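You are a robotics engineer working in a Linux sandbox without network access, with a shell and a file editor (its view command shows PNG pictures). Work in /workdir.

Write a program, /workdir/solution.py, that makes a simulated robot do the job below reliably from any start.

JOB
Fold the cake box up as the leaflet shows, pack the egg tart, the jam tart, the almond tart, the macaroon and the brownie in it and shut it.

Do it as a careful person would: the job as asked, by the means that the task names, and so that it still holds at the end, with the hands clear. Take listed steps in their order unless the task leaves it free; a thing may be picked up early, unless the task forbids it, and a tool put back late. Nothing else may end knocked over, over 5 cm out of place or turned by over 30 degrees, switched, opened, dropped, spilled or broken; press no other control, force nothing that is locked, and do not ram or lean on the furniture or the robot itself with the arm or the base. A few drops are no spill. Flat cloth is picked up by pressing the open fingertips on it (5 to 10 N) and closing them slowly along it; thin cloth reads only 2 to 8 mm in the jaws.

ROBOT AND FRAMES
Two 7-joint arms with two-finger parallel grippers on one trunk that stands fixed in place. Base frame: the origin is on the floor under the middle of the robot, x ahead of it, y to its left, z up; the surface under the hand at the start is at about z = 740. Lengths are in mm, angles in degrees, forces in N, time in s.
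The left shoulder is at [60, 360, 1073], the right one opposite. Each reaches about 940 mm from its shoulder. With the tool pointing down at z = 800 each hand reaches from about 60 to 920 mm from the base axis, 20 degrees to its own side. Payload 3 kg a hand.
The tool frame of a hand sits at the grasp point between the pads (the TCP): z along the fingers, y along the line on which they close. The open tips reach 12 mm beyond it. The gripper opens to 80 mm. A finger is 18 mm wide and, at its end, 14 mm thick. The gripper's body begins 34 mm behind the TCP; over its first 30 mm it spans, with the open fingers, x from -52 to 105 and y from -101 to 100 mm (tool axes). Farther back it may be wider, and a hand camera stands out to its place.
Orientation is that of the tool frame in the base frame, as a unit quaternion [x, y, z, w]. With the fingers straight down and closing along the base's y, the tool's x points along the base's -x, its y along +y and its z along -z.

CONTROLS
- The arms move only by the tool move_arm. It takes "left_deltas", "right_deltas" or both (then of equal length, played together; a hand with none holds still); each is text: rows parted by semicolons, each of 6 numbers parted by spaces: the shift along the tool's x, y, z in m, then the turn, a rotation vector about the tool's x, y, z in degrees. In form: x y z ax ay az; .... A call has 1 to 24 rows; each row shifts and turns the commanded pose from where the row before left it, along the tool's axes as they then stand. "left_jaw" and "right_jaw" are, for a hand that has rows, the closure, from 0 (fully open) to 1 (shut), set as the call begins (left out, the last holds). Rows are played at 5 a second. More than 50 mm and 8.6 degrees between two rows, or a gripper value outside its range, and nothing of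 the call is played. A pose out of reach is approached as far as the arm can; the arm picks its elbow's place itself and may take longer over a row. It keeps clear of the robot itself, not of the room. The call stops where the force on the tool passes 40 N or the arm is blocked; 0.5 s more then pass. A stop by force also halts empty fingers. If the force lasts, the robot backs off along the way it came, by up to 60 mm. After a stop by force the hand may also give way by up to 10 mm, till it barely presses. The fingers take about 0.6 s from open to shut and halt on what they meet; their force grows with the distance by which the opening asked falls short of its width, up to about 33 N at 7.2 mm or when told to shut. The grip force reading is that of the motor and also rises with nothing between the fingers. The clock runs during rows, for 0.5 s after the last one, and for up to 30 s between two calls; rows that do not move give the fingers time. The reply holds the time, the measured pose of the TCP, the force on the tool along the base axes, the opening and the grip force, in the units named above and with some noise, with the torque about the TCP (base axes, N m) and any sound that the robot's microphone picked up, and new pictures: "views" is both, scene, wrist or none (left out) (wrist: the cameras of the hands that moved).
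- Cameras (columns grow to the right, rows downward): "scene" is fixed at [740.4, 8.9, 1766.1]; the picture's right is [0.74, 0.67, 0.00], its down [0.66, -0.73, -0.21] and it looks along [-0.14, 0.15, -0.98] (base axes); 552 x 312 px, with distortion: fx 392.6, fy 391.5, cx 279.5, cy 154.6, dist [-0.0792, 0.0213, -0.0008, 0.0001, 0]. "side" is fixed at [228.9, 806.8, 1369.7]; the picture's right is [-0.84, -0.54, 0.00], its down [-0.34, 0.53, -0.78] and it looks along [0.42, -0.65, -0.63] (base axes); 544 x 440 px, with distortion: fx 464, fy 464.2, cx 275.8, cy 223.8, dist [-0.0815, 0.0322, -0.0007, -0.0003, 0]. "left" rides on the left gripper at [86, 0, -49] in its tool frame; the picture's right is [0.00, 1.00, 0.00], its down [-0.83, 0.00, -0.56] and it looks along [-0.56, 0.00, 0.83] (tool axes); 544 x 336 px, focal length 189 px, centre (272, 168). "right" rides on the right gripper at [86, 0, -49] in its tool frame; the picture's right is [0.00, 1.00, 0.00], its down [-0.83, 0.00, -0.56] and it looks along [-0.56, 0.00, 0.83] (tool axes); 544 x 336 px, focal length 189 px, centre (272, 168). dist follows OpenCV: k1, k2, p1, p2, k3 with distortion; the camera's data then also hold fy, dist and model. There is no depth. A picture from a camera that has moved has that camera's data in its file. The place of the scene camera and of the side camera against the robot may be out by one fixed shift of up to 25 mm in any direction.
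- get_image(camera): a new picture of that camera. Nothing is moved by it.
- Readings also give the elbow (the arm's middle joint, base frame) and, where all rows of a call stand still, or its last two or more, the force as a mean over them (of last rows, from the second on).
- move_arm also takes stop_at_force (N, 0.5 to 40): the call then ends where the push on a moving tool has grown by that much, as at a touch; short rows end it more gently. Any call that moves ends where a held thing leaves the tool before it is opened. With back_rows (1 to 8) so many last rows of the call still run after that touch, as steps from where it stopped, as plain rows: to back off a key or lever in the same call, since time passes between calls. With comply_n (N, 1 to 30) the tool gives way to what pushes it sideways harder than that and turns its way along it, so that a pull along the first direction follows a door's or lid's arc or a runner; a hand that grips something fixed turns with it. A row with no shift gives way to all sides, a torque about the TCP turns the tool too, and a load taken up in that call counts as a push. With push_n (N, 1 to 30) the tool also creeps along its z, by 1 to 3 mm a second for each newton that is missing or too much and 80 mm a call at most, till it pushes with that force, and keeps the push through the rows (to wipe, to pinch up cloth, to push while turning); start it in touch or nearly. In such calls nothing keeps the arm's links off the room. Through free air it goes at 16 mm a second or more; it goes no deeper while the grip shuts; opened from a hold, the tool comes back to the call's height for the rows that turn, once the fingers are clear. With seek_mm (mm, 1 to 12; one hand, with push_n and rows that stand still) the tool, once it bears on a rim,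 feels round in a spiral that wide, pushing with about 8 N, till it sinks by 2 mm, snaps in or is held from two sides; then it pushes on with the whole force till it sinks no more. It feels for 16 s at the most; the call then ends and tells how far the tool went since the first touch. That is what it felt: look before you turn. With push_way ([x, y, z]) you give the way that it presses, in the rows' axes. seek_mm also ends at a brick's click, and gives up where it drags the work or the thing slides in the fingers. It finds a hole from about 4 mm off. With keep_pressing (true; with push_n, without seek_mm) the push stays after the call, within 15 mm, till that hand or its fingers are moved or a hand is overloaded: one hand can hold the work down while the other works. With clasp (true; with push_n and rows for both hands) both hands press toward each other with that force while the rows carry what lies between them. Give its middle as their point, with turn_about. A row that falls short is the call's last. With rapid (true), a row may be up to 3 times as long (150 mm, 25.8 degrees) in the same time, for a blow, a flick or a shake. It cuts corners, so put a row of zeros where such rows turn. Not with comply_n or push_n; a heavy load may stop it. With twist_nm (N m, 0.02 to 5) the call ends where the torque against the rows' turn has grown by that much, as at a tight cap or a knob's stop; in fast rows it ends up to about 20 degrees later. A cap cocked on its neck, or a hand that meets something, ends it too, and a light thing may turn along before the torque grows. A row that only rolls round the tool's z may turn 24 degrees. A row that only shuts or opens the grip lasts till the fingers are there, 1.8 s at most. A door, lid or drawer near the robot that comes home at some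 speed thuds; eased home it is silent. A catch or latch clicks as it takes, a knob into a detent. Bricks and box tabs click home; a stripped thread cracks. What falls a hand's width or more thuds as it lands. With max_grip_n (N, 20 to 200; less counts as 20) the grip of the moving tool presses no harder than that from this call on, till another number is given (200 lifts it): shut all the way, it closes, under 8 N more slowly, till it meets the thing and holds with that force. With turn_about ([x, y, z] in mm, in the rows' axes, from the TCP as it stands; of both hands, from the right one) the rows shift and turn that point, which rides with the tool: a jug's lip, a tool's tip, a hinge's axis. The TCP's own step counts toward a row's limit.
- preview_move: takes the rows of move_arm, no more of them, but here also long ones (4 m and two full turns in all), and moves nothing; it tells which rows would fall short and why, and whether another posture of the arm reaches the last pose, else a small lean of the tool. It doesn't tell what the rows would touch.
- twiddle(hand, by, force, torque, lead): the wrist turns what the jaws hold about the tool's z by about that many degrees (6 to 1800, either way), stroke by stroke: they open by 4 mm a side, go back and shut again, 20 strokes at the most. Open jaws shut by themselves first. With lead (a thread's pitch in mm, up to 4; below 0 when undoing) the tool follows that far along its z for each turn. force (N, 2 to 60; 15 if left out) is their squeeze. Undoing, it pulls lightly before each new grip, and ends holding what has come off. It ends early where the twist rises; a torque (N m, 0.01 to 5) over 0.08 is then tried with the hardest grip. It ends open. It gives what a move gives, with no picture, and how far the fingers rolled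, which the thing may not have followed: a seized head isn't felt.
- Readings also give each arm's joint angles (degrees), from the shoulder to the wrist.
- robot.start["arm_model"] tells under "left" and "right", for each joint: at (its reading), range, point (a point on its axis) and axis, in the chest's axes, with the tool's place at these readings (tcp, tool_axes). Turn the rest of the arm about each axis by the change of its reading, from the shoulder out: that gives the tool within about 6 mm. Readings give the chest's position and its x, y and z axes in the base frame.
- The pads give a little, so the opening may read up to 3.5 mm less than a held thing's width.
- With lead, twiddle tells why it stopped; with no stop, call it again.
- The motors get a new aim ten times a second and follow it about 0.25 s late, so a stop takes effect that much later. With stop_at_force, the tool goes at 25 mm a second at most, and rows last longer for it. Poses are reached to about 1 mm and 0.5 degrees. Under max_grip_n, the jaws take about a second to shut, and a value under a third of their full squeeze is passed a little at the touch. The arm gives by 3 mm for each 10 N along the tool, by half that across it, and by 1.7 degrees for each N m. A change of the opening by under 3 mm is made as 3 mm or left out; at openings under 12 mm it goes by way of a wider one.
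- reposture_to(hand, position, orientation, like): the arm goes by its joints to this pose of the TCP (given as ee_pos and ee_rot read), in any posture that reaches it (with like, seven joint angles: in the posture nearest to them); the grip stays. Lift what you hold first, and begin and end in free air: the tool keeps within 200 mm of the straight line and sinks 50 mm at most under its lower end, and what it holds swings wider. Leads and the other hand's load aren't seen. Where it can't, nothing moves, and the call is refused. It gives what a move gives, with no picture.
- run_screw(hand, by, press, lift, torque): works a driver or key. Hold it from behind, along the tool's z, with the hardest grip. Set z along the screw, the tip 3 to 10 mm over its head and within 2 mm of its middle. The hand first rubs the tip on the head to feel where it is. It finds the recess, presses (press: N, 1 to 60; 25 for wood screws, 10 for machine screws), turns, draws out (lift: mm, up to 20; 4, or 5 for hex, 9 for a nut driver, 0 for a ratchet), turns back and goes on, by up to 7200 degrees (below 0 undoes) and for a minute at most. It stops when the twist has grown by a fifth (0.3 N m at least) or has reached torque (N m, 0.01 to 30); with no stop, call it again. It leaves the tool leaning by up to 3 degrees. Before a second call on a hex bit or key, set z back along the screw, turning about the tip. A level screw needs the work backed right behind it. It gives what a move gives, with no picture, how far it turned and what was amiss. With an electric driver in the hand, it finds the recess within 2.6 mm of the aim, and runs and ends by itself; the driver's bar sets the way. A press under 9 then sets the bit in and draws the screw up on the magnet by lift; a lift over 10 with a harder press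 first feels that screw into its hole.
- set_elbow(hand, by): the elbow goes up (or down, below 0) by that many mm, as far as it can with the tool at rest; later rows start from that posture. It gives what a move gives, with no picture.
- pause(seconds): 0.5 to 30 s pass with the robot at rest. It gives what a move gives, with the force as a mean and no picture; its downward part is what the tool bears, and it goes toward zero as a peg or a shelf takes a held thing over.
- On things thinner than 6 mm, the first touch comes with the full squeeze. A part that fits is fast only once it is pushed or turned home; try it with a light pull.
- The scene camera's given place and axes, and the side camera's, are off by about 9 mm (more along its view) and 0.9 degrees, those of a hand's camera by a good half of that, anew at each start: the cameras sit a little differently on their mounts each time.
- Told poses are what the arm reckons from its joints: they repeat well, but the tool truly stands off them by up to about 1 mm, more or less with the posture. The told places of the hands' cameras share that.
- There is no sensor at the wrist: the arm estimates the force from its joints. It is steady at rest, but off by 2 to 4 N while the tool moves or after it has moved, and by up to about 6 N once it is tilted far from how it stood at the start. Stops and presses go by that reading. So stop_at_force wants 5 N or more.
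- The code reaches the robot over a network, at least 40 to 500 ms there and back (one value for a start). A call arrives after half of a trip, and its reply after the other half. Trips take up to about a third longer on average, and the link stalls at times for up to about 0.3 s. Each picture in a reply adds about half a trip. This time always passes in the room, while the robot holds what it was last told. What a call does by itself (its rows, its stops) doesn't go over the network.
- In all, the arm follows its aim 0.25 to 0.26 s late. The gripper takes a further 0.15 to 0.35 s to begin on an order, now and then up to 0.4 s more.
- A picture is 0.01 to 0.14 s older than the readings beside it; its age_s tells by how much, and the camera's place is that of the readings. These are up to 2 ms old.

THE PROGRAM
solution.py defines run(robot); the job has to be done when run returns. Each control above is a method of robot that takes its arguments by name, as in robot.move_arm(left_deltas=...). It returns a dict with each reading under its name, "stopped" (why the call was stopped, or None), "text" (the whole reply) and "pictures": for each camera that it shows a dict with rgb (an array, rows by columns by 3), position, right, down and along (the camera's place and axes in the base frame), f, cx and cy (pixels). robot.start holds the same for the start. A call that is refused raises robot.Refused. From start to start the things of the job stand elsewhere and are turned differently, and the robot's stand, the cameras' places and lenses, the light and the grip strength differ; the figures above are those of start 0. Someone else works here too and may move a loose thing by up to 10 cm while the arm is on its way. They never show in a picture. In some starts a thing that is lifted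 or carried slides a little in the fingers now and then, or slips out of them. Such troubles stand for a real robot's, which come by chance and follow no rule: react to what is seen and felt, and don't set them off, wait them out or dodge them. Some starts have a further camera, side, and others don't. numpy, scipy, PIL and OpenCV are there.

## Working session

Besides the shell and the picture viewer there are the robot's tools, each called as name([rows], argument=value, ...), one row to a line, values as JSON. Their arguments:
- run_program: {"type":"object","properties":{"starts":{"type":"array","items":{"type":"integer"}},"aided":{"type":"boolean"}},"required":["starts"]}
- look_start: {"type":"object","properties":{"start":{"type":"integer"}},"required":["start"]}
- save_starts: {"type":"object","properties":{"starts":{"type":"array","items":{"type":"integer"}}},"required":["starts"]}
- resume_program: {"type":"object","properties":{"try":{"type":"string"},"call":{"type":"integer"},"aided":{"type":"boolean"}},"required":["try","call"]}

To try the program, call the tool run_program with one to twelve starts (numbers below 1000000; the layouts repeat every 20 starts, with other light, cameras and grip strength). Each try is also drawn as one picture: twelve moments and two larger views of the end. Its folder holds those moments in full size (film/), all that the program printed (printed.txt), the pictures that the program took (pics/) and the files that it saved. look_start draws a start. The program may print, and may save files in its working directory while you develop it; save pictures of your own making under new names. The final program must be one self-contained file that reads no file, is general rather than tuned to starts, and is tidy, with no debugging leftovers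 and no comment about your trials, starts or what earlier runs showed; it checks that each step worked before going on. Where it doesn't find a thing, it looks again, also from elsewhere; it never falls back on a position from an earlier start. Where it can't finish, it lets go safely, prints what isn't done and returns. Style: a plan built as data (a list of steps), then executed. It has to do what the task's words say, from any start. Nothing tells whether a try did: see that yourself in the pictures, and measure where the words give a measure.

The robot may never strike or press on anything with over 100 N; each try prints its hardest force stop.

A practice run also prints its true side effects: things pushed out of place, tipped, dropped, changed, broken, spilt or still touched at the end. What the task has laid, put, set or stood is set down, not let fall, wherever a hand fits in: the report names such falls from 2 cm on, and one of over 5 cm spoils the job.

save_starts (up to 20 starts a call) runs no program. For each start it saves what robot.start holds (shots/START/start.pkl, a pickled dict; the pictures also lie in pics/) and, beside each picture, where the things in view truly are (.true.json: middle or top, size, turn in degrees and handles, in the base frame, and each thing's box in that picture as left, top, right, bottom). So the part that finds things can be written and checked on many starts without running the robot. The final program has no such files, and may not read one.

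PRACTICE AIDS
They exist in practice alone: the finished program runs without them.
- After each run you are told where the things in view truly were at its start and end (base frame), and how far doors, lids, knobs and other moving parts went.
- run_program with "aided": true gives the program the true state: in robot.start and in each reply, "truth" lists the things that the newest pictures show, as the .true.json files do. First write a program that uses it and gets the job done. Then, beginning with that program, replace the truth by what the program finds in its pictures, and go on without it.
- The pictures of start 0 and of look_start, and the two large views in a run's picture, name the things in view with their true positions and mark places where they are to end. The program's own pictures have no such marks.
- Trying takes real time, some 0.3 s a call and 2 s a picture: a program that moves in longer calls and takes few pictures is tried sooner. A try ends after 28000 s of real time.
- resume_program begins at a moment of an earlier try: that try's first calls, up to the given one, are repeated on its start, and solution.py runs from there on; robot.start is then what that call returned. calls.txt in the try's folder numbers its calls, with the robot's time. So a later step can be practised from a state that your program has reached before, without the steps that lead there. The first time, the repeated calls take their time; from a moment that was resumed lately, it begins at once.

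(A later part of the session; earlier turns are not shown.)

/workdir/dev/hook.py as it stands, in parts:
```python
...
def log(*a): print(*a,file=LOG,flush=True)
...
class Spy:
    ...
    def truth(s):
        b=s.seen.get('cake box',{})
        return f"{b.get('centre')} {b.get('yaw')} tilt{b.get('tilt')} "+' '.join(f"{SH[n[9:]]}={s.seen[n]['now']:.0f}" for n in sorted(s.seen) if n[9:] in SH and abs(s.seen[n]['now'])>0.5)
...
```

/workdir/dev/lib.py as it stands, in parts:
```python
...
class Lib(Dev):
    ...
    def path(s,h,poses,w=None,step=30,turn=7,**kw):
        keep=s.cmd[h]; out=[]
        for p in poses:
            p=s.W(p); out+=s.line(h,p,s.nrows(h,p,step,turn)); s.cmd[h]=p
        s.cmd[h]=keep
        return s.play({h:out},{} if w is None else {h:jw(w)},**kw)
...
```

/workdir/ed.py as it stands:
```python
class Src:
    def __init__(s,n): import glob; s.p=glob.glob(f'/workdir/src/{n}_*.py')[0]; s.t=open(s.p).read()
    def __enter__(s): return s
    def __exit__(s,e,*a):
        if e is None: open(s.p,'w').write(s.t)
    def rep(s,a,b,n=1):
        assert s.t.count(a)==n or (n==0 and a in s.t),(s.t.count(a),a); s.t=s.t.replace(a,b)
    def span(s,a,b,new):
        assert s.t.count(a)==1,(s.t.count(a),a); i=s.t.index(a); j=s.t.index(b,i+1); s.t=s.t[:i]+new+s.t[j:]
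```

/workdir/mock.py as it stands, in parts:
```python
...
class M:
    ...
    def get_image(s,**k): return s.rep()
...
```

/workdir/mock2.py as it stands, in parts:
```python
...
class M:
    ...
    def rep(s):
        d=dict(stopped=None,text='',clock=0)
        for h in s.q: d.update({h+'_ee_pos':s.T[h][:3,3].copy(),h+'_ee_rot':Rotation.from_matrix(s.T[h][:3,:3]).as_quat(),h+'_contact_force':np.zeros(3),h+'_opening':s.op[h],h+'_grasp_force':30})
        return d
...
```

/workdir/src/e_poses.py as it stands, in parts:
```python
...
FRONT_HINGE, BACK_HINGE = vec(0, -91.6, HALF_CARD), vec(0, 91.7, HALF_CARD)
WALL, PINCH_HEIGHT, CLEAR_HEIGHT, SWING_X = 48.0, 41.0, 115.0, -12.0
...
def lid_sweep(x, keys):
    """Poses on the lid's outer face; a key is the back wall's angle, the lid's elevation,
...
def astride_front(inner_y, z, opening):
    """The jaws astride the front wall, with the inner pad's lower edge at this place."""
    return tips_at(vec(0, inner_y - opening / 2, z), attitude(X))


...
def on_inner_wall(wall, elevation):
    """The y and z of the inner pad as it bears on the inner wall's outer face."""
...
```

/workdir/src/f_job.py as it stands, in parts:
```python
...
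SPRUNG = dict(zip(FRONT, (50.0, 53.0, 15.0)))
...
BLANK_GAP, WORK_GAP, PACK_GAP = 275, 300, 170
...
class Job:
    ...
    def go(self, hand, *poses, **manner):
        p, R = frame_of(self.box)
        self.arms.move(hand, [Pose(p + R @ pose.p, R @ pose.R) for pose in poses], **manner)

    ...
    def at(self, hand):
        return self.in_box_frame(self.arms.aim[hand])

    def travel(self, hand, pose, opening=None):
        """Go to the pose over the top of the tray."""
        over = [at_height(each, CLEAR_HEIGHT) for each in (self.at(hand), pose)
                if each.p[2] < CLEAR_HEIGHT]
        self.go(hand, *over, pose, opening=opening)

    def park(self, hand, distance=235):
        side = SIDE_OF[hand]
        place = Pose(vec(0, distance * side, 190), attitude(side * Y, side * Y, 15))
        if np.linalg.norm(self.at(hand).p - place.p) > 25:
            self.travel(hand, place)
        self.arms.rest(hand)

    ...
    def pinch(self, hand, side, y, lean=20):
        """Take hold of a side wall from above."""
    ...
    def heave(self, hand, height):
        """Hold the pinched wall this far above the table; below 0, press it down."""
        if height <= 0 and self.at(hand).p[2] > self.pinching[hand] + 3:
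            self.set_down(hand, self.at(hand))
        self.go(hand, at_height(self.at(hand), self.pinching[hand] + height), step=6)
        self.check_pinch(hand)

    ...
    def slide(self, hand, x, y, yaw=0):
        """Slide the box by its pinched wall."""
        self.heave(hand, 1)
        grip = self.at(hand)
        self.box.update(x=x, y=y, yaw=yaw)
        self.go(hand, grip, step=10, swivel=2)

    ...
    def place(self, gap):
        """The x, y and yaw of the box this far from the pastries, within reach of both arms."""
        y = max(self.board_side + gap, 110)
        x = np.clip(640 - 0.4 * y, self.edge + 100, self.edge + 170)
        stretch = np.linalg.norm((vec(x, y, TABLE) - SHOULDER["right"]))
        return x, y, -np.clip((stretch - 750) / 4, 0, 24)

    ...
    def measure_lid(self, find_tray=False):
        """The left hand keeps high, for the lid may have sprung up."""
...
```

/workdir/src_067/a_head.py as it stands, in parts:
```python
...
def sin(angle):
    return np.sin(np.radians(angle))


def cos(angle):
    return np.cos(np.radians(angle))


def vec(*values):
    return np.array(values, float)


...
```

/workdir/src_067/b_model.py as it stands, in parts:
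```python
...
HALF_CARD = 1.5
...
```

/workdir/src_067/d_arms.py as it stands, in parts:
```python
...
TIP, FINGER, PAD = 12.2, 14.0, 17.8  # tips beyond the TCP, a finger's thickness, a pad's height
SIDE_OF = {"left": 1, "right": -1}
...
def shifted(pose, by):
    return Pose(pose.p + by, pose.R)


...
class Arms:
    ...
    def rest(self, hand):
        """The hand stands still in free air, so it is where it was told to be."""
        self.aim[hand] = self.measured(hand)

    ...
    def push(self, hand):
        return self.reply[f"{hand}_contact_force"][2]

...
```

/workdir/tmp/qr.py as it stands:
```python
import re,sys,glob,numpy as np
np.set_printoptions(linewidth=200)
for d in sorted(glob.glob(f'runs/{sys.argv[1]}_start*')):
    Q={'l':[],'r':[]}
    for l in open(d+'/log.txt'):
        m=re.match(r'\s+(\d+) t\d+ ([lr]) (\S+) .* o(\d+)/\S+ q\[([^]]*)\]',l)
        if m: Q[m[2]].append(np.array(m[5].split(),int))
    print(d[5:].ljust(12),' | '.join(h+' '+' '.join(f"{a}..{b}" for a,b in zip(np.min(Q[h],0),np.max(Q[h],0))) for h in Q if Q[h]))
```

```bash
cd /workdir && cat > dev/wroll.py <<'EOF'
def EXPERIMENT(self,spy):
    def snap(tag):
        T={}
        for c in ('scene','right'):
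            spy.get_image(camera=c); T.update(spy.seen)
        spy.seen=T; log('   ',tag,'F',self.arms.push('right'),spy.truth())
    self.park("right")
    self.pinch("left", -1, 62, lean=30)
    self.heave("left", -6)
    for back,outer,lastwall in ((0,93.5,87),(4,98,84),(0,93.5,87),(7,100,81)):
        log('VARIANT',back,outer,lastwall)
        wall, elevation = SPRUNG["front wall"], sum(SPRUNG.values())
        y, z = on_inner_wall(wall, elevation)
        self.travel("right", astride_front(y - 8, z + 40, 54), opening=54)
        self.go("right", astride_front(y - 8, z + 6, 54), step=15); snap('start')
        try:
            for stage in np.linspace((wall, elevation), (lastwall, 190), 6):
                self.go("right", astride_front(*on_inner_wall(*stage), 54), step=5); snap(stage)
            for dip in (16, 22, 28, 35, 47):
                y, z = -84.8 - back + 39.5 * cos(dip - 2), 49.5 - 39.5 * sin(dip - 2)
                self.go("right", astride_front(y, z, y + outer), opening=y + outer, step=3); snap(dip)
                if self.arms.push('right')>22: break
        except Trouble as t: log('T',t)
        self.go("right", self.at("right"), opening=70)
        self.go("right", shifted(self.at("right"),vec(0,0,30)),shifted(self.at("right"),vec(0,-70,75)), step=8); snap('off')
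EOF
./build from=067_start14:12 last=11 exp=wroll
```

```text
resume 067_start14 call 283
```

resume_program(try="067_start14", call=283, aided=true)

```text
start 14: the program ran to its end; ended at 703 s after 156 calls; force stops 0; side effects: tart box left side is still touched; picture: runs/072_start14/film.png
truly, at the start (base frame, mm): cake box middle [598.0, 71.0, 741.0], turned 8.0 degrees; egg tart middle [775.0, -253.0, 761.0], turned 97.0 degrees; cake box inside top [598.0, 73.0, 743.0], turned 8.0 degrees; jam tart middle [765.0, -170.0, 761.0], turned 101.0 degrees; almond tart middle [690.0, -263.0, 761.0], turned 105.0 degrees; macaroon middle [680.0, -180.0, 762.0], turned 109.0 degrees; brownie middle [601.0, -231.0, 761.0], turned 113.0 degrees; cake box back wall middle [582.0, 186.0, 741.0], turned to -0.0 degrees (shut 90.0, open 0.0); cake box left back ear middle [473.0, 170.0, 741.0], turned to 0.0 degrees (shut 90.0, open 0.0); cake box lid middle [567.0, 295.0, 741.0], turned to 0.0 degrees (shut 90.0, open 0.0); cake box right back ear middle [692.0, 200.0, 741.0], turned to 0.0 degrees (shut 90.0, open 0.0); cake box left lid wing middle [467.0, 284.0, 741.0], turned to 0.0 degrees (shut 90.0, open 0.0); cake box right lid wing middle [666.0, 312.0, 741.0], turned to 0.0 degrees (shut 90.0, open 0.0); cake box left side middle [489.0, 56.0, 741.0], turned to 0.0 degrees (shut 90.0, open 0.0); brown pastry board middle [685.0, -221.0, 745.0], turned 97.0 degrees; cake box right side middle [708.0, 86.0, 741.0], turned to 0.0 degrees (shut 90.0, open 0.0)
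truly, at the end (base frame, mm): cake box middle [564.0, 110.0, 741.0], turned 0.0 degrees; egg tart middle [775.0, -253.0, 761.0], turned 97.0 degrees; cake box inside top [564.0, 111.0, 743.0], turned 0.0 degrees; jam tart middle [765.0, -170.0, 761.0], turned 101.0 degrees; almond tart middle [690.0, -263.0, 761.0], turned 105.0 degrees; macaroon middle [680.0, -180.0, 762.0], turned 109.0 degrees; brownie middle [601.0, -231.0, 761.0], turned 113.0 degrees; cake box left back ear middle [504.0, 198.0, 766.0], turned to 90.0 degrees (shut 90.0, open 0.0); cake box left side middle [477.0, 110.0, 766.0], turned to 89.8 degrees (shut 90.0, open 0.0); cake box inner wall middle [563.0, 4.0, 805.0], turned to 23.1 degrees (shut 90.0, open 0.0); cake box wall top middle [563.0, -11.0, 783.0], turned to 51.9 degrees (shut 90.0, open 0.0); cake box front wall middle [563.0, 3.0, 760.0], turned to 51.7 degrees (shut 90.0, open 0.0); cake box back wall middle [564.0, 225.0, 741.0], turned to 0.0 degrees (shut 90.0, open 0.0); cake box left front ear middle [506.0, 20.0, 766.0], turned to 87.2 degrees (shut 90.0, open 0.0); cake box right front ear middle [626.0, 17.0, 770.0], turned to 81.1 degrees (shut 90.0, open 0.0); cake box right back ear middle [628.0, 198.0, 770.0], turned to 89.6 degrees (shut 90.0, open 0.0)
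truly, parts that move: cake box back wall turns from 90 (shut) to 0 (open) degrees: -0 at the start, -0.1 to 0.5 on the way, 0 at the end; cake box left back ear turns from 90 (shut) to 0 (open) degrees: 0 at the start, -9.9 to 171.6 on the way, 90 at the end; cake box lid turns from 90 (shut) to 0 (open) degrees: 0 at the start, 0 to 0.1 on the way, 0 at the end; cake box right back ear turns from 90 (shut) to 0 (open) degrees: 0 at the start, -11.2 to 172 on the way, 89.6 at the end; cake box left lid wing turns from 90 (shut) to 0 (open) degrees: 0 at the start, 0 to 0.1 on the way, 0.1 at the end; cake box right lid wing turns from 90 (shut) to 0 (open) degrees: 0 at the start, 0 to 0.1 on the way, 0.1 at the end; cake box left side turns from 90 (shut) to 0 (open) degrees: 0 at the start, 0 to 142.6 on the way, 89.8 at the end; cake box right side turns from 90 (shut) to 0 (open) degrees: 0 at the start, 0 to 143.1 on the way, 80.4 at the end
done, calls 439
```

```bash
cd /workdir && grep -v "^  [0-9]* t" runs/072_start14/log.txt | sed 's/ tilt0//; s/ [LR]B=[0-9]*//g; s/, 742.0\]/]/' | cut -c1-130
```

```text
VARIANT 0 93.5 87
    start F 0.8 [562.0, 108.0, 741.0] -1.0 FW=44 IW=3 LF=87 LS=90 RF=81 WT=59
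    [ 50. 118.] F 1.5 [562.0, 108.0, 741.0] -1.0 FW=40 IW=5 LF=87 LS=90 RF=81 WT=71
    [ 57.4 132.4] F 0.0 [562.0, 108.0, 741.0] -1.0 FW=47 IW=6 LF=87 LS=90 RF=81 WT=77
    [ 64.8 146.8] F 1.1 [562.0, 108.0, 741.0] -1.0 FW=57 IW=7 LF=88 LS=90 RF=81 WT=81
    [ 72.2 161.2] F 1.3 [562.0, 108.0, 741.0] -1.0 FW=69 IW=8 LF=88 LS=90 RF=95 RS=79 WT=83
    [ 79.6 175.6] F 1.8 [562.0, 108.0, 741.0] -1.0 FW=83 IW=8 LF=89 LS=90 RF=113 RS=83 WT=82
    [ 87. 190.] F 3.5 [562.0, 108.0, 741.0] -1.0 FW=91 IW=8 LF=90 LS=90 RF=125 RS=90 WT=85
    16 F 14.8 [563.0, 108.0, 741.0] -1.0 FW=89 IW=10 LF=90 LS=90 RF=122 RS=92 WT=87
    22 F 21.6 [563.0, 108.0, 741.0] -1.0 FW=89 IW=11 LF=90 LS=90 RF=122 RS=92 WT=86
    28 F 29.2 [563.0, 108.0, 741.0] -1.0 FW=90 IW=13 LF=90 LS=90 RF=122 RS=92 WT=84
    off F -0.7 [563.0, 109.0, 741.0] 0.0 FW=51 IW=2 LF=87 LS=90 RF=81 WT=49
VARIANT 4 98 84
    start F -0.6 [563.0, 109.0, 741.0] 0.0 FW=52 IW=2 LF=87 LS=90 RF=81 WT=50
    [ 50. 118.] F -0.2 [563.0, 109.0, 741.0] 0.0 FW=53 IW=3 LF=87 LS=90 RF=81 WT=58
    [ 56.8 132.4] F 0.3 [563.0, 109.0, 741.0] 0.0 FW=61 IW=4 LF=88 LS=90 RF=82 WT=64
    [ 63.6 146.8] F 1.6 [563.0, 109.0, 741.0] 0.0 FW=70 IW=5 LF=88 LS=90 RF=84 WT=69
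    [ 70.4 161.2] F 1.6 [563.0, 109.0, 741.0] 0.0 FW=82 IW=6 LF=89 LS=90 RF=98 RS=80 WT=71
    [ 77.2 175.6] F 2.4 [563.0, 109.0, 741.0] 0.0 FW=91 IW=7 LF=90 LS=90 RF=111 RS=84 WT=74
    [ 84. 190.] F 3.2 [563.0, 109.0, 741.0] 0.0 FW=91 IW=8 LF=90 LS=90 RF=110 RS=90 WT=85
    16 F 9.2 [563.0, 109.0, 741.0] 0.0 FW=91 IW=11 LF=90 LS=90 RF=109 RS=92 WT=88
    22 F 15.5 [563.0, 109.0, 741.0] 0.0 FW=91 IW=14 LF=91 LS=90 RF=108 RS=92 WT=87
    28 F 19.2 [563.0, 109.0, 741.0] 0.0 FW=91 IW=21 LF=92 LS=90 RF=107 RS=92 WT=84
    35 F 22.2 [563.0, 109.0, 741.0] 0.0 FW=91 IW=30 LF=92 LS=90 RF=105 RS=92 WT=80
    off F -0.7 [564.0, 109.0, 741.0] 0.0 FW=52 IW=13 LF=87 LS=90 RF=81 WT=50
VARIANT 0 93.5 87
    start F -0.3 [564.0, 109.0, 741.0] 0.0 FW=52 IW=13 LF=87 LS=90 RF=81 WT=50
    [ 50. 118.] F -0.4 [564.0, 109.0, 741.0] 0.0 FW=52 IW=13 LF=87 LS=90 RF=81 WT=50
    [ 57.4 132.4] F -0.4 [564.0, 109.0, 741.0] 0.0 FW=58 IW=13 LF=88 LS=90 RF=82 WT=58
    [ 64.8 146.8] F 1.8 [564.0, 109.0, 741.0] 0.0 FW=67 IW=15 LF=88 LS=90 RF=84 WT=63
    [ 72.2 161.2] F 1.2 [564.0, 109.0, 741.0] 0.0 FW=80 IW=15 LF=89 LS=90 RF=96 RS=79 WT=64
    [ 79.6 175.6] F 0.2 [564.0, 109.0, 741.0] 0.0 FW=90 IW=18 LF=90 LS=90 RF=112 RS=83 WT=66
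    [ 87. 190.] F 2.5 [564.0, 109.0, 741.0] 0.0 FW=91 IW=20 LF=90 LS=90 RF=111 RS=88 WT=75
    16 F 4.3 [564.0, 109.0, 741.0] 0.0 FW=90 IW=22 LF=90 LS=90 RF=110 RS=92 WT=80
    22 F 9.8 [564.0, 109.0, 741.0] 0.0 FW=90 IW=25 LF=90 LS=90 RF=109 RS=92 WT=79
    28 F 12.9 [564.0, 109.0, 741.0] 0.0 FW=90 IW=33 LF=90 LS=90 RF=107 RS=92 WT=76
    35 F 17.1 [564.0, 109.0, 741.0] 0.0 FW=90 IW=43 LF=90 LS=90 RF=105 RS=92 WT=71
    47 F 2.3 [564.0, 109.0, 741.0] 0.0 FW=89 IW=44 LF=90 LS=90 RF=90 RS=89 WT=91
    off F -2.0 [564.0, 109.0, 741.0] 0.0 FW=52 IW=24 LF=87 LS=90 RF=81 WT=52
VARIANT 7 100 81
    start F -1.3 [564.0, 109.0, 741.0] 0.0 FW=52 IW=24 LF=87 LS=90 RF=81 WT=52
    [ 50. 118.] F -0.9 [564.0, 109.0, 741.0] 0.0 FW=52 IW=24 LF=87 LS=90 RF=81 WT=52
    [ 56.2 132.4] F -0.7 [564.0, 109.0, 741.0] 0.0 FW=54 IW=24 LF=87 LS=90 RF=81 WT=54
    [ 62.4 146.8] F -1.3 [564.0, 109.0, 741.0] 0.0 FW=60 IW=25 LF=88 LS=90 RF=82 WT=60
    [ 68.6 161.2] F 1.2 [564.0, 109.0, 741.0] 0.0 FW=72 IW=26 LF=88 LS=90 RF=90 RS=78 WT=62
    [ 74.8 175.6] F 1.7 [564.0, 109.0, 741.0] 0.0 FW=84 IW=28 LF=89 LS=90 RF=106 RS=81 WT=63
    [ 81. 190.] F 5.7 [564.0, 109.0, 741.0] 0.0 FW=91 IW=29 LF=92 LS=90 RF=116 RS=87 WT=66
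    16 F 9.1 [564.0, 109.0, 741.0] 0.0 FW=91 IW=32 LF=90 LS=90 RF=116 RS=92 WT=71
    22 F 16.2 [564.0, 110.0, 741.0] 0.0 FW=91 IW=34 LF=90 LS=90 RF=116 RS=92 WT=70
    28 F 21.5 [564.0, 110.0, 741.0] 0.0 FW=91 IW=40 LF=90 LS=90 RF=114 RS=92 WT=67
    35 F 27.2 [564.0, 110.0, 741.0] 0.0 FW=91 IW=47 LF=93 LS=90 RF=112 RS=92 WT=63
    off F -0.7 [564.0, 110.0, 741.0] 0.0 FW=52 IW=23 LF=87 LS=90 RF=81 WT=52
PRINT done, calls 439
```

```bash
cd /workdir && cat > dev/wroll.py <<'EOF'
def oiw(wall, elevation, reach):
    def along(angle):
        return vec(0, -cos(angle), sin(angle))
    point = (FRONT_HINGE + WALL * along(wall) + 6.8 * along(elevation - 15)
             + reach * along(elevation) + HALF_CARD * along(elevation - 90))
    return point[1] - FINGER * np.clip((190 - elevation) / 20, 0, 1), point[2]
def EXPERIMENT(self,spy):
    def snap(tag):
        T={}
        for c in ('scene','right'):
            spy.get_image(camera=c); T.update(spy.seen)
        spy.seen=T; log('   ',tag,'F',self.arms.push('right'),spy.truth())
    self.park("right")
    self.pinch("left", -1, 62, lean=30)
    self.heave("left", -6)
    V={'B':[(50,118,38),(70,136,38),(91,158,38),(90,175,38),(88,190,38)],
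       'C':[(50,118,18),(70,136,26),(91,156,38),(90,175,38),(88,190,38)],
       'D':[(50,118,6),(70,136,10),(92,156,20),(92,170,34),(88,190,38)],
       'E':[(50,118,18),(70,136,26),(91,156,38),(90,180,38),(80,183,38),(88,190,38)]}
    for k,dips in (('B',(16,)),('C',(16,)),('D',(16,)),('E',(16,)),('D',(16,22,28,35)),('B',(16,)),('C',(16,)),('D',(16,)),('E',(16,))):
        log('VARIANT',k)
        y, z = oiw(*V[k][0])
        self.travel("right", astride_front(y - 16, z + 50, 54), opening=54)
        self.go("right", astride_front(y - 16, z + 4, 54), step=15); snap('start')
        try:
            for stage in V[k]:
                self.go("right", astride_front(*oiw(*stage), 54), step=5); snap(stage)
            for dip in dips:
                y, z = -84.8 + 39.5 * cos(dip - 2), 49.5 - 39.5 * sin(dip - 2)
                self.go("right", astride_front(y, z, y + 93.5), opening=y + 93.5, step=3); snap(dip)
                if self.arms.push('right')>22: break
        except Trouble as t: log('T',t)
        self.go("right", self.at("right"), opening=70)
        self.go("right", shifted(self.at("right"),vec(0,0,30)),shifted(self.at("right"),vec(0,-70,75)), step=8)
EOF
./build from=067_start14:12 last=11 exp=wroll
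```

```text
resume 067_start14 call 283
```

resume_program(try="067_start14", call=283, aided=true)

```text
start 14: the program ran to its end; ended at 798 s after 235 calls; force stops 0; side effects: tart box left side is still touched; picture: runs/073_start14/film.png
truly, at the start (base frame, mm): cake box middle [598.0, 71.0, 741.0], turned 8.0 degrees; egg tart middle [775.0, -253.0, 761.0], turned 97.0 degrees; cake box inside top [598.0, 73.0, 743.0], turned 8.0 degrees; jam tart middle [765.0, -170.0, 761.0], turned 101.0 degrees; almond tart middle [690.0, -263.0, 761.0], turned 105.0 degrees; macaroon middle [680.0, -180.0, 762.0], turned 109.0 degrees; brownie middle [601.0, -231.0, 761.0], turned 113.0 degrees; cake box back wall middle [582.0, 186.0, 741.0], turned to -0.0 degrees (shut 90.0, open 0.0); cake box left back ear middle [473.0, 170.0, 741.0], turned to 0.0 degrees (shut 90.0, open 0.0); cake box lid middle [567.0, 295.0, 741.0], turned to 0.0 degrees (shut 90.0, open 0.0); cake box right back ear middle [692.0, 200.0, 741.0], turned to 0.0 degrees (shut 90.0, open 0.0); cake box left lid wing middle [467.0, 284.0, 741.0], turned to 0.0 degrees (shut 90.0, open 0.0); cake box right lid wing middle [666.0, 312.0, 741.0], turned to 0.0 degrees (shut 90.0, open 0.0); cake box left side middle [489.0, 56.0, 741.0], turned to 0.0 degrees (shut 90.0, open 0.0); brown pastry board middle [685.0, -221.0, 745.0], turned 97.0 degrees; cake box right side middle [708.0, 86.0, 741.0], turned to 0.0 degrees (shut 90.0, open 0.0)
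truly, at the end (base frame, mm): cake box middle [564.0, 109.0, 741.0], turned 0.0 degrees; egg tart middle [775.0, -253.0, 761.0], turned 97.0 degrees; cake box inside top [564.0, 110.0, 743.0], turned 0.0 degrees; jam tart middle [765.0, -170.0, 761.0], turned 101.0 degrees; almond tart middle [690.0, -263.0, 761.0], turned 105.0 degrees; macaroon middle [680.0, -180.0, 762.0], turned 109.0 degrees; brownie middle [601.0, -231.0, 761.0], turned 113.0 degrees; cake box left back ear middle [504.0, 197.0, 766.0], turned to 90.0 degrees (shut 90.0, open 0.0); cake box left side middle [477.0, 109.0, 766.0], turned to 89.7 degrees (shut 90.0, open 0.0); cake box inner wall middle [564.0, 1.0, 806.0], turned to 12.9 degrees (shut 90.0, open 0.0); cake box wall top middle [563.0, -12.0, 783.0], turned to 54.9 degrees (shut 90.0, open 0.0); cake box back wall middle [564.0, 225.0, 741.0], turned to 0.0 degrees (shut 90.0, open 0.0); cake box front wall middle [564.0, 2.0, 760.0], turned to 51.5 degrees (shut 90.0, open 0.0); cake box left front ear middle [506.0, 19.0, 766.0], turned to 87.1 degrees (shut 90.0, open 0.0); cake box right front ear middle [626.0, 16.0, 770.0], turned to 81.1 degrees (shut 90.0, open 0.0); cake box right back ear middle [628.0, 197.0, 770.0], turned to 89.6 degrees (shut 90.0, open 0.0)
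truly, parts that move: cake box back wall turns from 90 (shut) to 0 (open) degrees: -0 at the start, -0 to 0.1 on the way, 0 at the end; cake box left back ear turns from 90 (shut) to 0 (open) degrees: 0 at the start, 0 to 90.1 on the way, 90 at the end; cake box lid turns from 90 (shut) to 0 (open) degrees: 0 at the start, 0 to 0 on the way, -0 at the end; cake box right back ear turns from 90 (shut) to 0 (open) degrees: 0 at the start, 0 to 89.7 on the way, 89.6 at the end; cake box left lid wing turns from 90 (shut) to 0 (open) degrees: 0 at the start, 0 to 0.1 on the way, 0.1 at the end; cake box right lid wing turns from 90 (shut) to 0 (open) degrees: 0 at the start, 0 to 0 on the way, 0 at the end; cake box left side turns from 90 (shut) to 0 (open) degrees: 0 at the start, 0 to 90.3 on the way, 89.7 at the end; cake box right side turns from 90 (shut) to 0 (open) degrees: 0 at the start, 0 to 91.7 on the way, 80.5 at the end
done, calls 518
```

```bash
cd /workdir && grep -v "^  [0-9]* t" runs/073_start14/log.txt | sed 's/ tilt0//; s/ [LR]B=[0-9]*//g; s/\[5[^]]*\] [-0-9.]* //; s/ LF=[0-9]* LS=90//' | cut -c1-130
```

```text
VARIANT B
    start F -0.6 FW=50 IW=2 RF=81 WT=49
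    (50, 118, 38) F -0.5 FW=55 IW=3 RF=81 WT=58
    (70, 136, 38) F -0.9 FW=73 IW=3 RF=85 WT=60
    (91, 158, 38) F 0.0 FW=90 IW=5 RF=105 RS=80 WT=63
    (90, 175, 38) F 1.9 FW=90 IW=8 RF=108 RS=86 WT=76
    (88, 190, 38) F 2.9 FW=91 IW=10 RF=106 RS=91 WT=88
    16 F 8.4 FW=90 IW=11 RF=104 RS=92 WT=90
VARIANT C
    start F -0.3 FW=51 IW=2 RF=81 WT=51
    (50, 118, 18) F 1.4 FW=53 IW=2 RF=81 WT=60
    (70, 136, 26) F -0.9 FW=73 IW=2 RF=85 WT=58
    (91, 156, 38) F -0.4 FW=90 IW=4 RF=103 RS=80 WT=61
    (90, 175, 38) F 1.6 FW=90 IW=7 RF=107 RS=85 WT=75
    (88, 190, 38) F 4.6 FW=91 IW=9 RF=105 RS=90 WT=88
    16 F 5.6 FW=90 IW=11 RF=104 RS=92 WT=91
VARIANT D
    start F 0.0 FW=51 IW=1 RF=81 WT=52
    (50, 118, 6) F -0.3 FW=53 IW=2 RF=81 WT=53
    (70, 136, 10) F -0.7 FW=73 IW=2 RF=85 WT=53
    (92, 156, 20) F -0.1 FW=90 IW=3 RF=103 RS=80 WT=61
    (92, 170, 34) F 0.5 FW=90 IW=6 RF=106 RS=84 WT=72
    (88, 190, 38) F 4.0 FW=90 IW=9 RF=104 RS=91 WT=89
    16 F 5.3 FW=89 IW=11 RF=101 RS=92 WT=92
VARIANT E
    start F -0.7 FW=51 IW=2 RF=81 WT=53
    (50, 118, 18) F 0.5 FW=53 IW=2 RF=81 WT=56
    (70, 136, 26) F -0.7 FW=72 IW=2 RF=85 WT=56
    (91, 156, 38) F 0.3 FW=90 IW=4 RF=103 RS=80 WT=61
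    (90, 180, 38) F 1.3 FW=90 IW=8 RF=107 RS=87 WT=80
    (80, 183, 38) F 2.3 FW=84 IW=8 RF=98 RS=88 WT=89
    (88, 190, 38) F 2.7 FW=90 IW=9 RF=105 RS=91 WT=90
    16 F 5.7 FW=89 IW=11 RF=101 RS=92 WT=92
VARIANT D
    start F 0.1 FW=51 IW=2 RF=81 WT=54
    (50, 118, 6) F -0.2 FW=51 IW=2 RF=81 WT=54
    (70, 136, 10) F -0.2 FW=71 IW=2 RF=85 WT=54
    (92, 156, 20) F 0.3 FW=90 IW=3 RF=103 RS=80 WT=60
    (92, 170, 34) F 1.0 FW=90 IW=6 RF=106 RS=84 WT=72
    (88, 190, 38) F 3.3 FW=90 IW=9 RF=104 RS=91 WT=90
    16 F 6.8 FW=89 IW=12 RF=101 RS=92 WT=92
    22 F 10.8 FW=89 IW=16 RF=100 RS=92 WT=91
    28 F 11.7 FW=89 IW=24 RF=99 RS=92 WT=89
    35 F 6.7 FW=89 IW=29 RF=91 RS=90 WT=96
VARIANT B
    start F -0.7 FW=52 IW=14 RF=81 WT=55
    (50, 118, 38) F -0.8 FW=52 IW=14 RF=81 WT=55
    (70, 136, 38) F -0.8 FW=65 IW=14 RF=83 WT=59
    (91, 158, 38) F 0.7 FW=81 IW=16 RF=97 RS=79 WT=65
    (90, 175, 38) F 2.4 FW=86 IW=20 RF=106 RS=84 WT=70
    (88, 190, 38) F 2.7 FW=90 IW=21 RF=110 RS=91 WT=81
    16 F 6.3 FW=88 IW=24 RF=105 RS=92 WT=83
VARIANT C
    start F 0.4 FW=52 IW=13 RF=81 WT=55
    (50, 118, 18) F -1.0 FW=52 IW=13 RF=81 WT=55
    (70, 136, 26) F -0.8 FW=68 IW=13 RF=84 WT=56
    (91, 156, 38) F -0.1 FW=83 IW=14 RF=97 RS=79 WT=60
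    (90, 175, 38) F 1.8 FW=87 IW=20 RF=105 RS=84 WT=69
    (88, 190, 38) F 3.2 FW=90 IW=21 RF=107 RS=91 WT=80
    16 F 5.3 FW=89 IW=23 RF=103 RS=92 WT=84
VARIANT D
    start F -0.2 FW=52 IW=13 RF=81 WT=55
    (50, 118, 6) F -0.3 FW=52 IW=13 RF=81 WT=55
    (70, 136, 10) F 0.2 FW=67 IW=13 RF=84 WT=55
    (92, 156, 20) F 1.7 FW=88 IW=13 RF=101 RS=79 WT=57
    (92, 170, 34) F 1.8 FW=90 IW=16 RF=106 RS=83 WT=64
    (88, 190, 38) F 1.5 FW=90 IW=21 RF=104 RS=90 WT=81
    16 F 2.2 FW=90 IW=22 RF=95 RS=90 WT=87
VARIANT E
    start F 0.1 FW=52 IW=13 RF=81 WT=55
    (50, 118, 18) F 0.1 FW=52 IW=13 RF=81 WT=55
    (70, 136, 26) F -2.0 FW=66 IW=13 RF=83 WT=55
    (91, 156, 38) F 0.5 FW=83 IW=14 RF=96 RS=79 WT=60
    (90, 180, 38) F 2.0 FW=90 IW=20 RF=109 RS=86 WT=72
    (80, 183, 38) F 4.2 FW=84 IW=20 RF=101 RS=88 WT=81
    (88, 190, 38) F 2.2 FW=90 IW=20 RF=108 RS=91 WT=82
    16 F 5.4 FW=89 IW=23 RF=103 RS=92 WT=85
PRINT done, calls 518
```

```bash
cd /workdir && python3 tmp/qr.py '067_start*' 2>&1 | tail -20; grep -n "reposture" -r dev/*.py | head; cat dev/welbow.py; grep -n "def \|class " mock2.py
```

```text
dev/hook.py:27:            if name in('move_arm','set_elbow','reposture_to'):
dev/welbow.py:17:        job.arms.reply=r=spy.reposture_to(hand='left',position=[float(v) for v in m.p],orientation=[float(v) for v in Rotation.from_matrix(m.R).as_quat()],like=[float(v) for v in like]); show('repo '+mode); print([l for l in r['text'].split('\n') if not l.startswith(('left_','right_','chest','clock'))])

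def _elbow(job):
    spy=job.arms.robot
    def show(tag): r=spy.last; print(tag,np.round(r['left_joint angles']).astype(int),np.round(r['left_elbow']),np.round(r['left_ee_pos'],1),'t',round(r['clock'],1))
    job.box.update(x=510,y=200); q0=[float(v) for v in spy.start['left_joint angles']]; m0=job.arms.measured('left')
    for mode in ('start','same','out','out'):
        for k in range(3):
          for y in (0,40):
            job.travel('left',Pose(vec(-45,y,165),attitude(-X))); job.travel('left',Pose(vec(55,y,165),attitude(-X)))
            job.park('left'); job.travel('left',Pose(vec(-86,25,130),attitude(Y,Y,22)))
          job.park('left'); show('parked')
          if abs(spy.last['left_joint angles'][2])>80: break
        m=job.arms.measured('left'); q=list(spy.last['left_joint angles'])
        if mode=='start': m=m0; like=q0
        elif mode=='same': job.arms.move('left',[Pose(vec(620,435,950),m.R)]); show('out'); m=job.arms.measured('left'); like=[-8,20,0,120,0,45,q[6]]
        else: m=Pose(vec(620,400,960),m.R); like=[0,15,0,120,0,45,q[6]]
        job.arms.reply=r=spy.reposture_to(hand='left',position=[float(v) for v in m.p],orientation=[float(v) for v in Rotation.from_matrix(m.R).as_quat()],like=[float(v) for v in like]); show('repo '+mode); print([l for l in r['text'].split('\n') if not l.startswith(('left_','right_','chest','clock'))])
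        job.arms.rest('left')
PLAN[:]=[Step("elbow experiment",_elbow,Job.let_go)]; ATTEMPTS=1; log=lambda *a:None; est=lambda b:''
7:class M:
8:    class Refused(Exception): pass
9:    def __init__(s,st):
12:    def rep(s):
16:    def move_arm(s,**k):
38:def dry(n):
47:    def sv(box,views,shape,ranges,*a):
```

```bash
cd /workdir && cat mock2.py; cat tmp/qr.py; cat runs/069_start12/printed.txt | cut -c1-160 | head -40; for r in 067_start12 067_start13; do grep -E "^STEP| l .*park:" runs/$r/log.txt | sed -E 's/^  ([0-9]+).* q(\[[^]]*\]).*/\1 \2/' | cut -c1-60 | paste -sd' ' | sed 's/STEP/\nSTEP/g' | sed -E 's/call [0-9]+ t[0-9]+ [a-z ,'"'"']*//; s/  +/ /g' | cut -c1-200; done
```

```text
"""dry run of the final-style program with ideal vision: python3 mock2.py layouts..."""
import sys,glob,numpy as np
import kin
from tools import load,truth
exec(''.join(open(f).read() for f in sorted(glob.glob('/workdir/src/[a-g]_*.py'))))
EDGE=dict(zip(range(20),[391,441,341,391,441,441,391,494,391,494,494,494,341,341,391,391,441,391,494,391]))
class M:
    class Refused(Exception): pass
    def __init__(s,st):
        s.q={h:np.array(st[h+'_joint angles'],float) for h in('left','right')}; s.T={h:kin.frames(h,s.q[h])[-1] for h in s.q}; s.op={'left':80,'right':80}
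        s.n=0; s.t=0; s.start=s.rep(); s.bad={}; s.step=''
    def rep(s):
        d=dict(stopped=None,text='',clock=0)
        for h in s.q: d.update({h+'_ee_pos':s.T[h][:3,3].copy(),h+'_ee_rot':Rotation.from_matrix(s.T[h][:3,:3]).as_quat(),h+'_contact_force':np.zeros(3),h+'_opening':s.op[h],h+'_grasp_force':30})
        return d
    def move_arm(s,**k):
        s.n+=1; h='left' if 'left_deltas' in k else 'right'; r=np.array([[float(v) for v in r.split()] for r in k[h+'_deltas'].split(';')]); s.t+=len(r)*.2+.85
        if h+'_jaw' in k: s.op[h]=80*(1-k[h+'_jaw'])
        worst=(999,); err=0; lim=(99,0); fl=(99,''); o='left' if h=='right' else 'right'; Co=None
        for i in range(len(r)):
            assert np.linalg.norm(r[i,:3])<=.05 and np.linalg.norm(r[i,3:])<=8.6,r[i]
            D=np.eye(4); D[:3,3]=r[i,:3]*1000; D[:3,:3]=Rotation.from_rotvec(r[i,3:],degrees=True).as_matrix(); s.T[h]=s.T[h]@D
            s.q[h],e,a=kin.ik(h,s.q[h],s.T[h][:3,3],s.T[h][:3,:3]); 
            if max(e,a)>1.5:
                best=min((kin.reach(h,s.T[h][:3,3],s.T[h][:3,:3],np.array(kin.AM[h]['at'])+np.array([-.5*d,0,d,0,0,0,t]),8) for d in(0,-40,40) for t in(0,60)),key=lambda r:max(r[1:]))
                if max(best[1:])<max(e,a): s.bad.setdefault((s.step,h[0],'reposture',''),''); s.q[h],e,a=best
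            err=max(err,e,a); m=np.minimum(s.q[h]-kin.LO,kin.HI-s.q[h]); lim=min(lim,(round(m.min()),m.argmin()+1))
            if i%5==4 or i==len(r)-1 and len(r)>2:
                C=kin.cloud(h,s.q[h],s.op[h]); fl=min(fl,kin.floor(C))
                if np.linalg.norm(s.T[h][:3,3]-s.T[o][:3,3])<450: Co=Co or kin.cloud(o,s.q[o],s.op[o]); worst=min(worst,kin.clearance(C,Co))
        f=sys._getframe(1); lines=[]
        while f: 
            if f.f_code.co_filename=='<string>' and f.f_code.co_name not in('move','go','travel'): lines.append(f'{f.f_code.co_name}:{f.f_lineno}')
            f=f.f_back
        for bad,txt in((worst[0]<25,f'clear{worst}'),(err>1.5,f'err{err:.0f}'),(lim[0]<5,f'lim{lim[0]}j{lim[1]}'),(fl[0]<6,f'floor{fl}')):
            if bad: s.bad.setdefault((s.step,h[0],lines[0],txt[:3]),txt)
        return s.rep()
def dry(n):
    st=load(n); T=truth(n); m=M(st); job=Job(m); job.arms.clicks=2; b=T['cake box']; G=globals()
    feet={k:vec(*T[k]['centre'][:2],BOARD) for k in PASTRIES}
    Job.check_pinch=lambda *a:None; Arms.view=lambda s,h:type('V',(),dict(tool=s.measured(h)))
    Job.find_blank=lambda s:s.box.update(x=b['centre'][0],y=b['centre'][1],yaw=b['yaw'])
    G['fit']=G['search_place']=lambda *a,**k:None; G['agreement']=lambda *a,**k:1; G['slots_open']=lambda *a:'lock' not in m.full; G['find_table_edge']=lambda *a:EDGE[n]
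    G['find_pastry']=lambda st,v,name,*a:{**st,**dict(zip('xyz',job.pastries.get(name,feet[name]))),'yaw':T[name]['yaw']}
    G['find_pastries']=lambda st,v,names,*a:{k:find_pastry(st,v,k) for k in names}
    Job.spot=lambda s,name,*a:find_pastry(s.box,0,name); G['between_fingers']=G['difference']=lambda *a:0; G['front_lies_flat']=lambda *a:False
    def sv(box,views,shape,ranges,*a):
        for h in ranges:
            if h in BENDS: box[h]=(76 if 'left' in h else 58) if 'side' in h and h+' upright' not in m.full and box[h]!=85 else BENDS[h].wanted
            elif h=='front wall': box[h]=90 if 'lock' in m.full else 52
            elif h=='inner wall': box[h]=98 if box['wall top']>80 else 20
    G['search_values']=sv; G['lid_elevation']=lambda *a:180
    for s in PLAN:
        m.step=s.what[:22]; m.full=s.what; t=m.t; s.action(job)
        if 0: print(s.what,round(m.t-t))
    print('layout',n,'edge',EDGE[n],'pmax',job.board_side,m.n,'calls',round(m.t),'s')
    agg={}
    for k,v in m.bad.items():
        if k[3] not in('flo',): agg.setdefault(k[0],[]).append(f'{k[1]} {k[2]} {v}'.replace("'","").replace(', ',','))
    for k,v in agg.items(): print('   ',k,'|','; '.join(v[:4]))
for a in sys.argv[1:]: dry(int(a))
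import re,sys,glob,numpy as np
np.set_printoptions(linewidth=200)
for d in sorted(glob.glob(f'runs/{sys.argv[1]}_start*')):
    Q={'l':[],'r':[]}
    for l in open(d+'/log.txt'):
        m=re.match(r'\s+(\d+) t\d+ ([lr]) (\S+) .* o(\d+)/\S+ q\[([^]]*)\]',l)
        if m: Q[m[2]].append(np.array(m[5].split(),int))
    print(d[5:].ljust(12),' | '.join(h+' '+' '.join(f"{a}..{b}" for a,b in zip(np.min(Q[h],0),np.max(Q[h],0))) for h in Q if Q[h]))
parked [ -25   -1   12  142   22   44 -119] [ 137.  377. 1390.] [510.4 433.6 929.7] t 21.1
parked [-106   32   90  142  -24   45  -86] [  95.  541. 1342.] [509.1 435.3 930.3] t 43.7
repo start [  7 -21   8 139   4  62  13] [  20.  353. 1397.] [ 473.3  244.7 1081.6] t 47.6
[]
parked [ -24   -1   11  142   22   44 -120] [ 137.  378. 1390.] [510.1 435.3 930.2] t 67.9
parked [ -62   -1   49  142   22   44 -120] [ 138.  374. 1390.] [509.9 434.2 930.1] t 90.7
parked [-136    1  123  142   20   43 -118] [ 136.  383. 1390.] [510.3 433.7 929.5] t 113.9
out [-142  -21  127  119   37   58 -126] [ 226.  312. 1350.] [618.8 436.7 950.2] t 116.0
repo same [ -23   13   12  121   15   50 -111] [ 205.  402. 1363.] [618.3 437.4 950.6] t 120.9
[]
parked [ -47   -1   34  142   22   44 -120] [ 138.  376. 1390.] [509.7 435.5 929.7] t 143.0
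parked [-123    1  110  142   19   44 -118] [ 137.  384. 1390.] [510.5 435.9 929.8] t 165.1
repo out [ -16   12    9  121   17   51 -109] [ 201.  388. 1366.] [620.1 400.3 960. ] t 169.0
[]
parked [ -35   -1   22  142   22   44 -119] [ 138.  377. 1390.] [510.1 433.8 929.7] t 191.7
parked [-100   -9   86  141   32   48 -127] [ 148.  332. 1386.] [509.9 434.3 931.2] t 215.8
repo out [ -13   11    6  121   18   51 -110] [ 200.  385. 1367.] [619.6 400.  960.1] t 219.0
[]
done, calls 86

STEP 0 9 [-10 5 -7 135 22 43 -94] 10 [ -12 6 -7 134 23 44 -111] 
STEP 1 30 [ 9 -32 -44 167 -11 41 -95] 
STEP 2 64 [ 0 -28 -34 167 0 40 -102] 
STEP 3 106 [ -2 -18 -26 160 8 44 -123] 
STEP 4 119 [ -27 9 6 128 16 51 -131] 135 [ -25 8 4 129 16 51 -130] 
STEP 5 
STEP 6 
STEP 7 
STEP 8 181 [ -58 10 36 130 10 49 -126] 
STEP 9 197 [ -75 13 53 131 4 49 -121] 
STEP 10 
STEP 11 
STEP 12 
STEP 13 272 [ -74 -3 67 143 27 43 -118] 
STEP 14 
STEP 15 
STEP 16 
STEP 17 399 [ -88 -11 81 143 37 47 -124] 406 [ -89 -12 82 143 38 47 -125] 
STEP 18 
STEP 19 
STEP 20 
STEP 21 
STEP 22 
STEP 23 532 [ -97 -45 85 140 66 72 -142]

STEP 0 9 [ -6 11 2 126 19 45 -92] 10 [ -9 12 2 125 20 46 -109] 
STEP 1 24 [ 20 -18 -37 158 7 40 -108] 
STEP 2 58 [ 5 -15 -20 158 16 40 -114] 
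STEP 3 100 [ 6 -24 -26 165 7 42 -113] 
STEP 4 113 [ -19 0 3 141 21 44 -122] 129 [ -11 0 -5 142 22 44 -122] 
STEP 5 145 [ -3 0 -13 142 21 44 -121] 161 [ -15 -1 0 142 21 44 -120] 
STEP 6 
STEP 7 
STEP 8 207 [-109 40 91 142 -35 49 -79] 
STEP 9 223 [-122 8 105 144 11 41 -112] 
STEP 10 
STEP 11 
STEP 12 
STEP 13 299 [ -34 -2 32 144 25 42 -112] 
STEP 14 
STEP 15 
STEP 16 
STEP 17 426 [ 82 -41 -88 144 -38 45 -65] 433 [ 81 -42 -88 145 -39 46 -64] 
STEP 18 
STEP 19 
STEP 20 
STEP 21 
STEP 22 
STEP 23 557 [ 82 -33 -87 147 -25 39 -59] 558 [ 81 -35 -87 146 -31 42 -70] 563 [ 82 -46 -88 145 -43 48 -61] 597 [ 81 -36 -88 147 -30 40 -49] 598 [ 79 -41 -87 146 -38 45 -66] 603 [ 80 -50 -88 144 -48 51
```

```bash
cd /workdir && python3 tmp/qr.py 067; python3 tmp/qr.py 066; cat > tmp/p3.py <<'EOF'
import sys; sys.path.insert(0,'/workdir')
from ed import Src
with Src('e') as s:
    s.span('def on_inner_wall(','\0' if 0 else 'return point[1] - FINGER','''def on_inner_wall(wall, elevation, reach):
    """The y and z of the inner pad as it bears on the inner wall, this far from its hinge."""
    def along(angle):
        return vec(0, -cos(angle), sin(angle))
    point = (FRONT_HINGE + WALL * along(wall) + 6.8 * along(elevation - 15)
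             + reach * along(elevation) + HALF_CARD * along(elevation - 90))
    ''')
    s.rep('np.clip((180 - elevation) / 40, 0, 1)','np.clip((190 - elevation) / 20, 0, 1)')
with Src('f') as s:
    s.rep('''# Keys of lid_sweep.''','''# Keys of on_inner_wall. The front wall comes up first, or the inner wall would drag an ear inward.
ROLL = [(50, 118, 6), (70, 136, 10), (92, 156, 20), (92, 170, 34), (88, 190, 38)]

# Keys of lid_sweep.''')
    s.rep('''        wall, elevation = SPRUNG["front wall"], sum(SPRUNG.values())
''','')
    s.span('        y, z = on_inner_wall(wall, elevation)','        for dip in (22','''        y, z = on_inner_wall(*ROLL[0])
        self.travel("right", astride_front(y - 16, z + 50, 54), opening=54)
        self.go("right", astride_front(y - 16, z + 4, 54), step=15)
        self.go("right", *(astride_front(*on_inner_wall(*key), 54) for key in ROLL), step=5)
''')
    s.rep('''        self.pinch("left", -1, 35)
        self.slide("left", *self.place(WORK_GAP)[:2])''','''        self.pinch("left", -1, 35, lean=30)
        self.slide("left", *self.place(WORK_GAP)[:2])''')
    s.rep('''            self.travel(hand, place)
        self.arms.rest(hand)''','''            self.travel(hand, place)
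        if hand == "left" and self.arms.unwind(hand):
            self.travel(hand, place)
        self.arms.rest(hand)''')
with Src('d') as s:
    s.rep('''    def opening(self, hand):''','''    def unwind(self, hand):
        """The upper arm winds up over many moves; if it has, undo that by a move to the side."""
        joints = self.reply[f"{hand}_joint angles"]
        if abs(joints[2]) < 45:
            return False
        with suppress(self.robot.Refused):
            self.reply = self.robot.reposture_to(
                hand=hand, position=[620, 420 * SIDE_OF[hand], 980], like=[0, 15, 0, 120, 0, 45, joints[6]],
                orientation=list(self.reply[f"{hand}_ee_rot"]))
        self.rest(hand)
        return True

    def opening(self, hand):''')
EOF
python3 tmp/p3.py && sed -i "s/h+'_grasp_force':30})/h+'_grasp_force':30,h+'_joint angles':[0]*7})/" mock2.py && ./build && python3 mock2.py 14 9 2 2>&1 | cut -c1-260
```

```text
067_start10  l -51..30 -4..54 -23..54 79..152 -67..70 -14..87 -119..114 | r -28..63 -4..63 -19..52 68..134 -40..77 -11..67 -129..70
067_start11  l -164..48 -99..57 -45..140 73..151 -90..123 -27..148 -171..87 | r -21..58 17..78 -2..53 39..124 -34..75 7..69 -126..96
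067_start12  l -164..17 -73..40 -44..137 102..170 -13..118 -26..130 -173..113 | r -37..80 3..65 -11..66 70..145 -44..98 -4..67 -125..86
067_start13  l -122..148 -62..55 -132..120 105..171 -52..80 -25..88 -147..111 | r -57..78 -5..85 -16..86 76..150 -72..98 -11..55 -127..92
067_start14  l -35..90 -41..48 -76..46 97..167 -38..81 -13..71 -141..118 | r -53..75 -14..62 -27..75 81..151 -64..89 -18..60 -112..82
067_start9   l -77..14 -12..62 -25..70 80..153 -70..64 -15..85 -130..108 | r -23..60 7..74 -9..50 44..123 -36..77 2..82 -129..90
066_start0   l -164..29 -84..47 -28..137 85..165 -39..117 -21..129 -164..118 | r -38..72 6..67 -8..64 72..139 -40..92 -4..70 -127..85
066_start1   l -164..20 -85..48 -18..137 85..158 -35..120 -15..127 -158..88 | r -31..63 7..65 -5..57 64..130 -41..80 0..66 -126..88
066_start3   l -162..42 -72..61 -29..146 85..166 -60..113 -19..126 -173..116 | r -44..72 -3..66 -18..66 72..145 -39..86 -10..62 -128..78
066_start6   l -97..54 -44..49 -72..111 90..166 -71..68 -21..88 -151..118 | r -36..72 5..63 -13..60 64..142 -35..94 -5..72 -131..82
066_start7   l -67..31 -5..59 -20..66 64..153 -57..67 -13..85 -132..108 | r -33..62 14..67 -10..55 61..128 -42..70 -3..66 -129..85
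066_start8   l -59..51 -19..47 -36..49 92..168 -68..75 -20..88 -130..102 | r -84..68 -17..72 -14..111 79..152 -52..70 -18..58 -121..83
layout 14 edge 391 pmax -170.0 452 calls 917 s
    find the blank, the ta | l picture:906 lim1j7
    shut the lid | l picture:906 clear(8,hand,l5)
layout 9 edge 494 pmax -33.0 453 calls 911 s
    shut the lid | l picture:906 clear(9,hand,l5)
layout 2 edge 341 pmax -38.0 453 calls 911 s
    fold the left lid wing | l hook_lid_flap:1321 lim2j4; l hook_lid_flap:1326 lim4j4
    shut the lid | l picture:906 clear(12,hand,l5)
```

```bash
cd /workdir && cat > tmp/p4.py <<'EOF'
import sys; sys.path.insert(0,'/workdir')
from ed import Src
with Src('f') as s:
    s.rep('''        self.park("right")
        self.measure_lid()
''','''        self.measure_lid()
''')
    s.rep('''        """The left hand keeps high, for the lid may have sprung up."""
''','''        """The left hand keeps high, for the lid may have sprung up."""
        self.park("right", 330)
''')
EOF
python3 tmp/p4.py && ./build && python3 mock2.py 14 9 2>&1 | cut -c1-260
```

```text
layout 14 edge 391 pmax -170.0 452 calls 917 s
    find the blank, the ta | l picture:906 lim1j7
layout 9 edge 494 pmax -33.0 453 calls 911 s
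```

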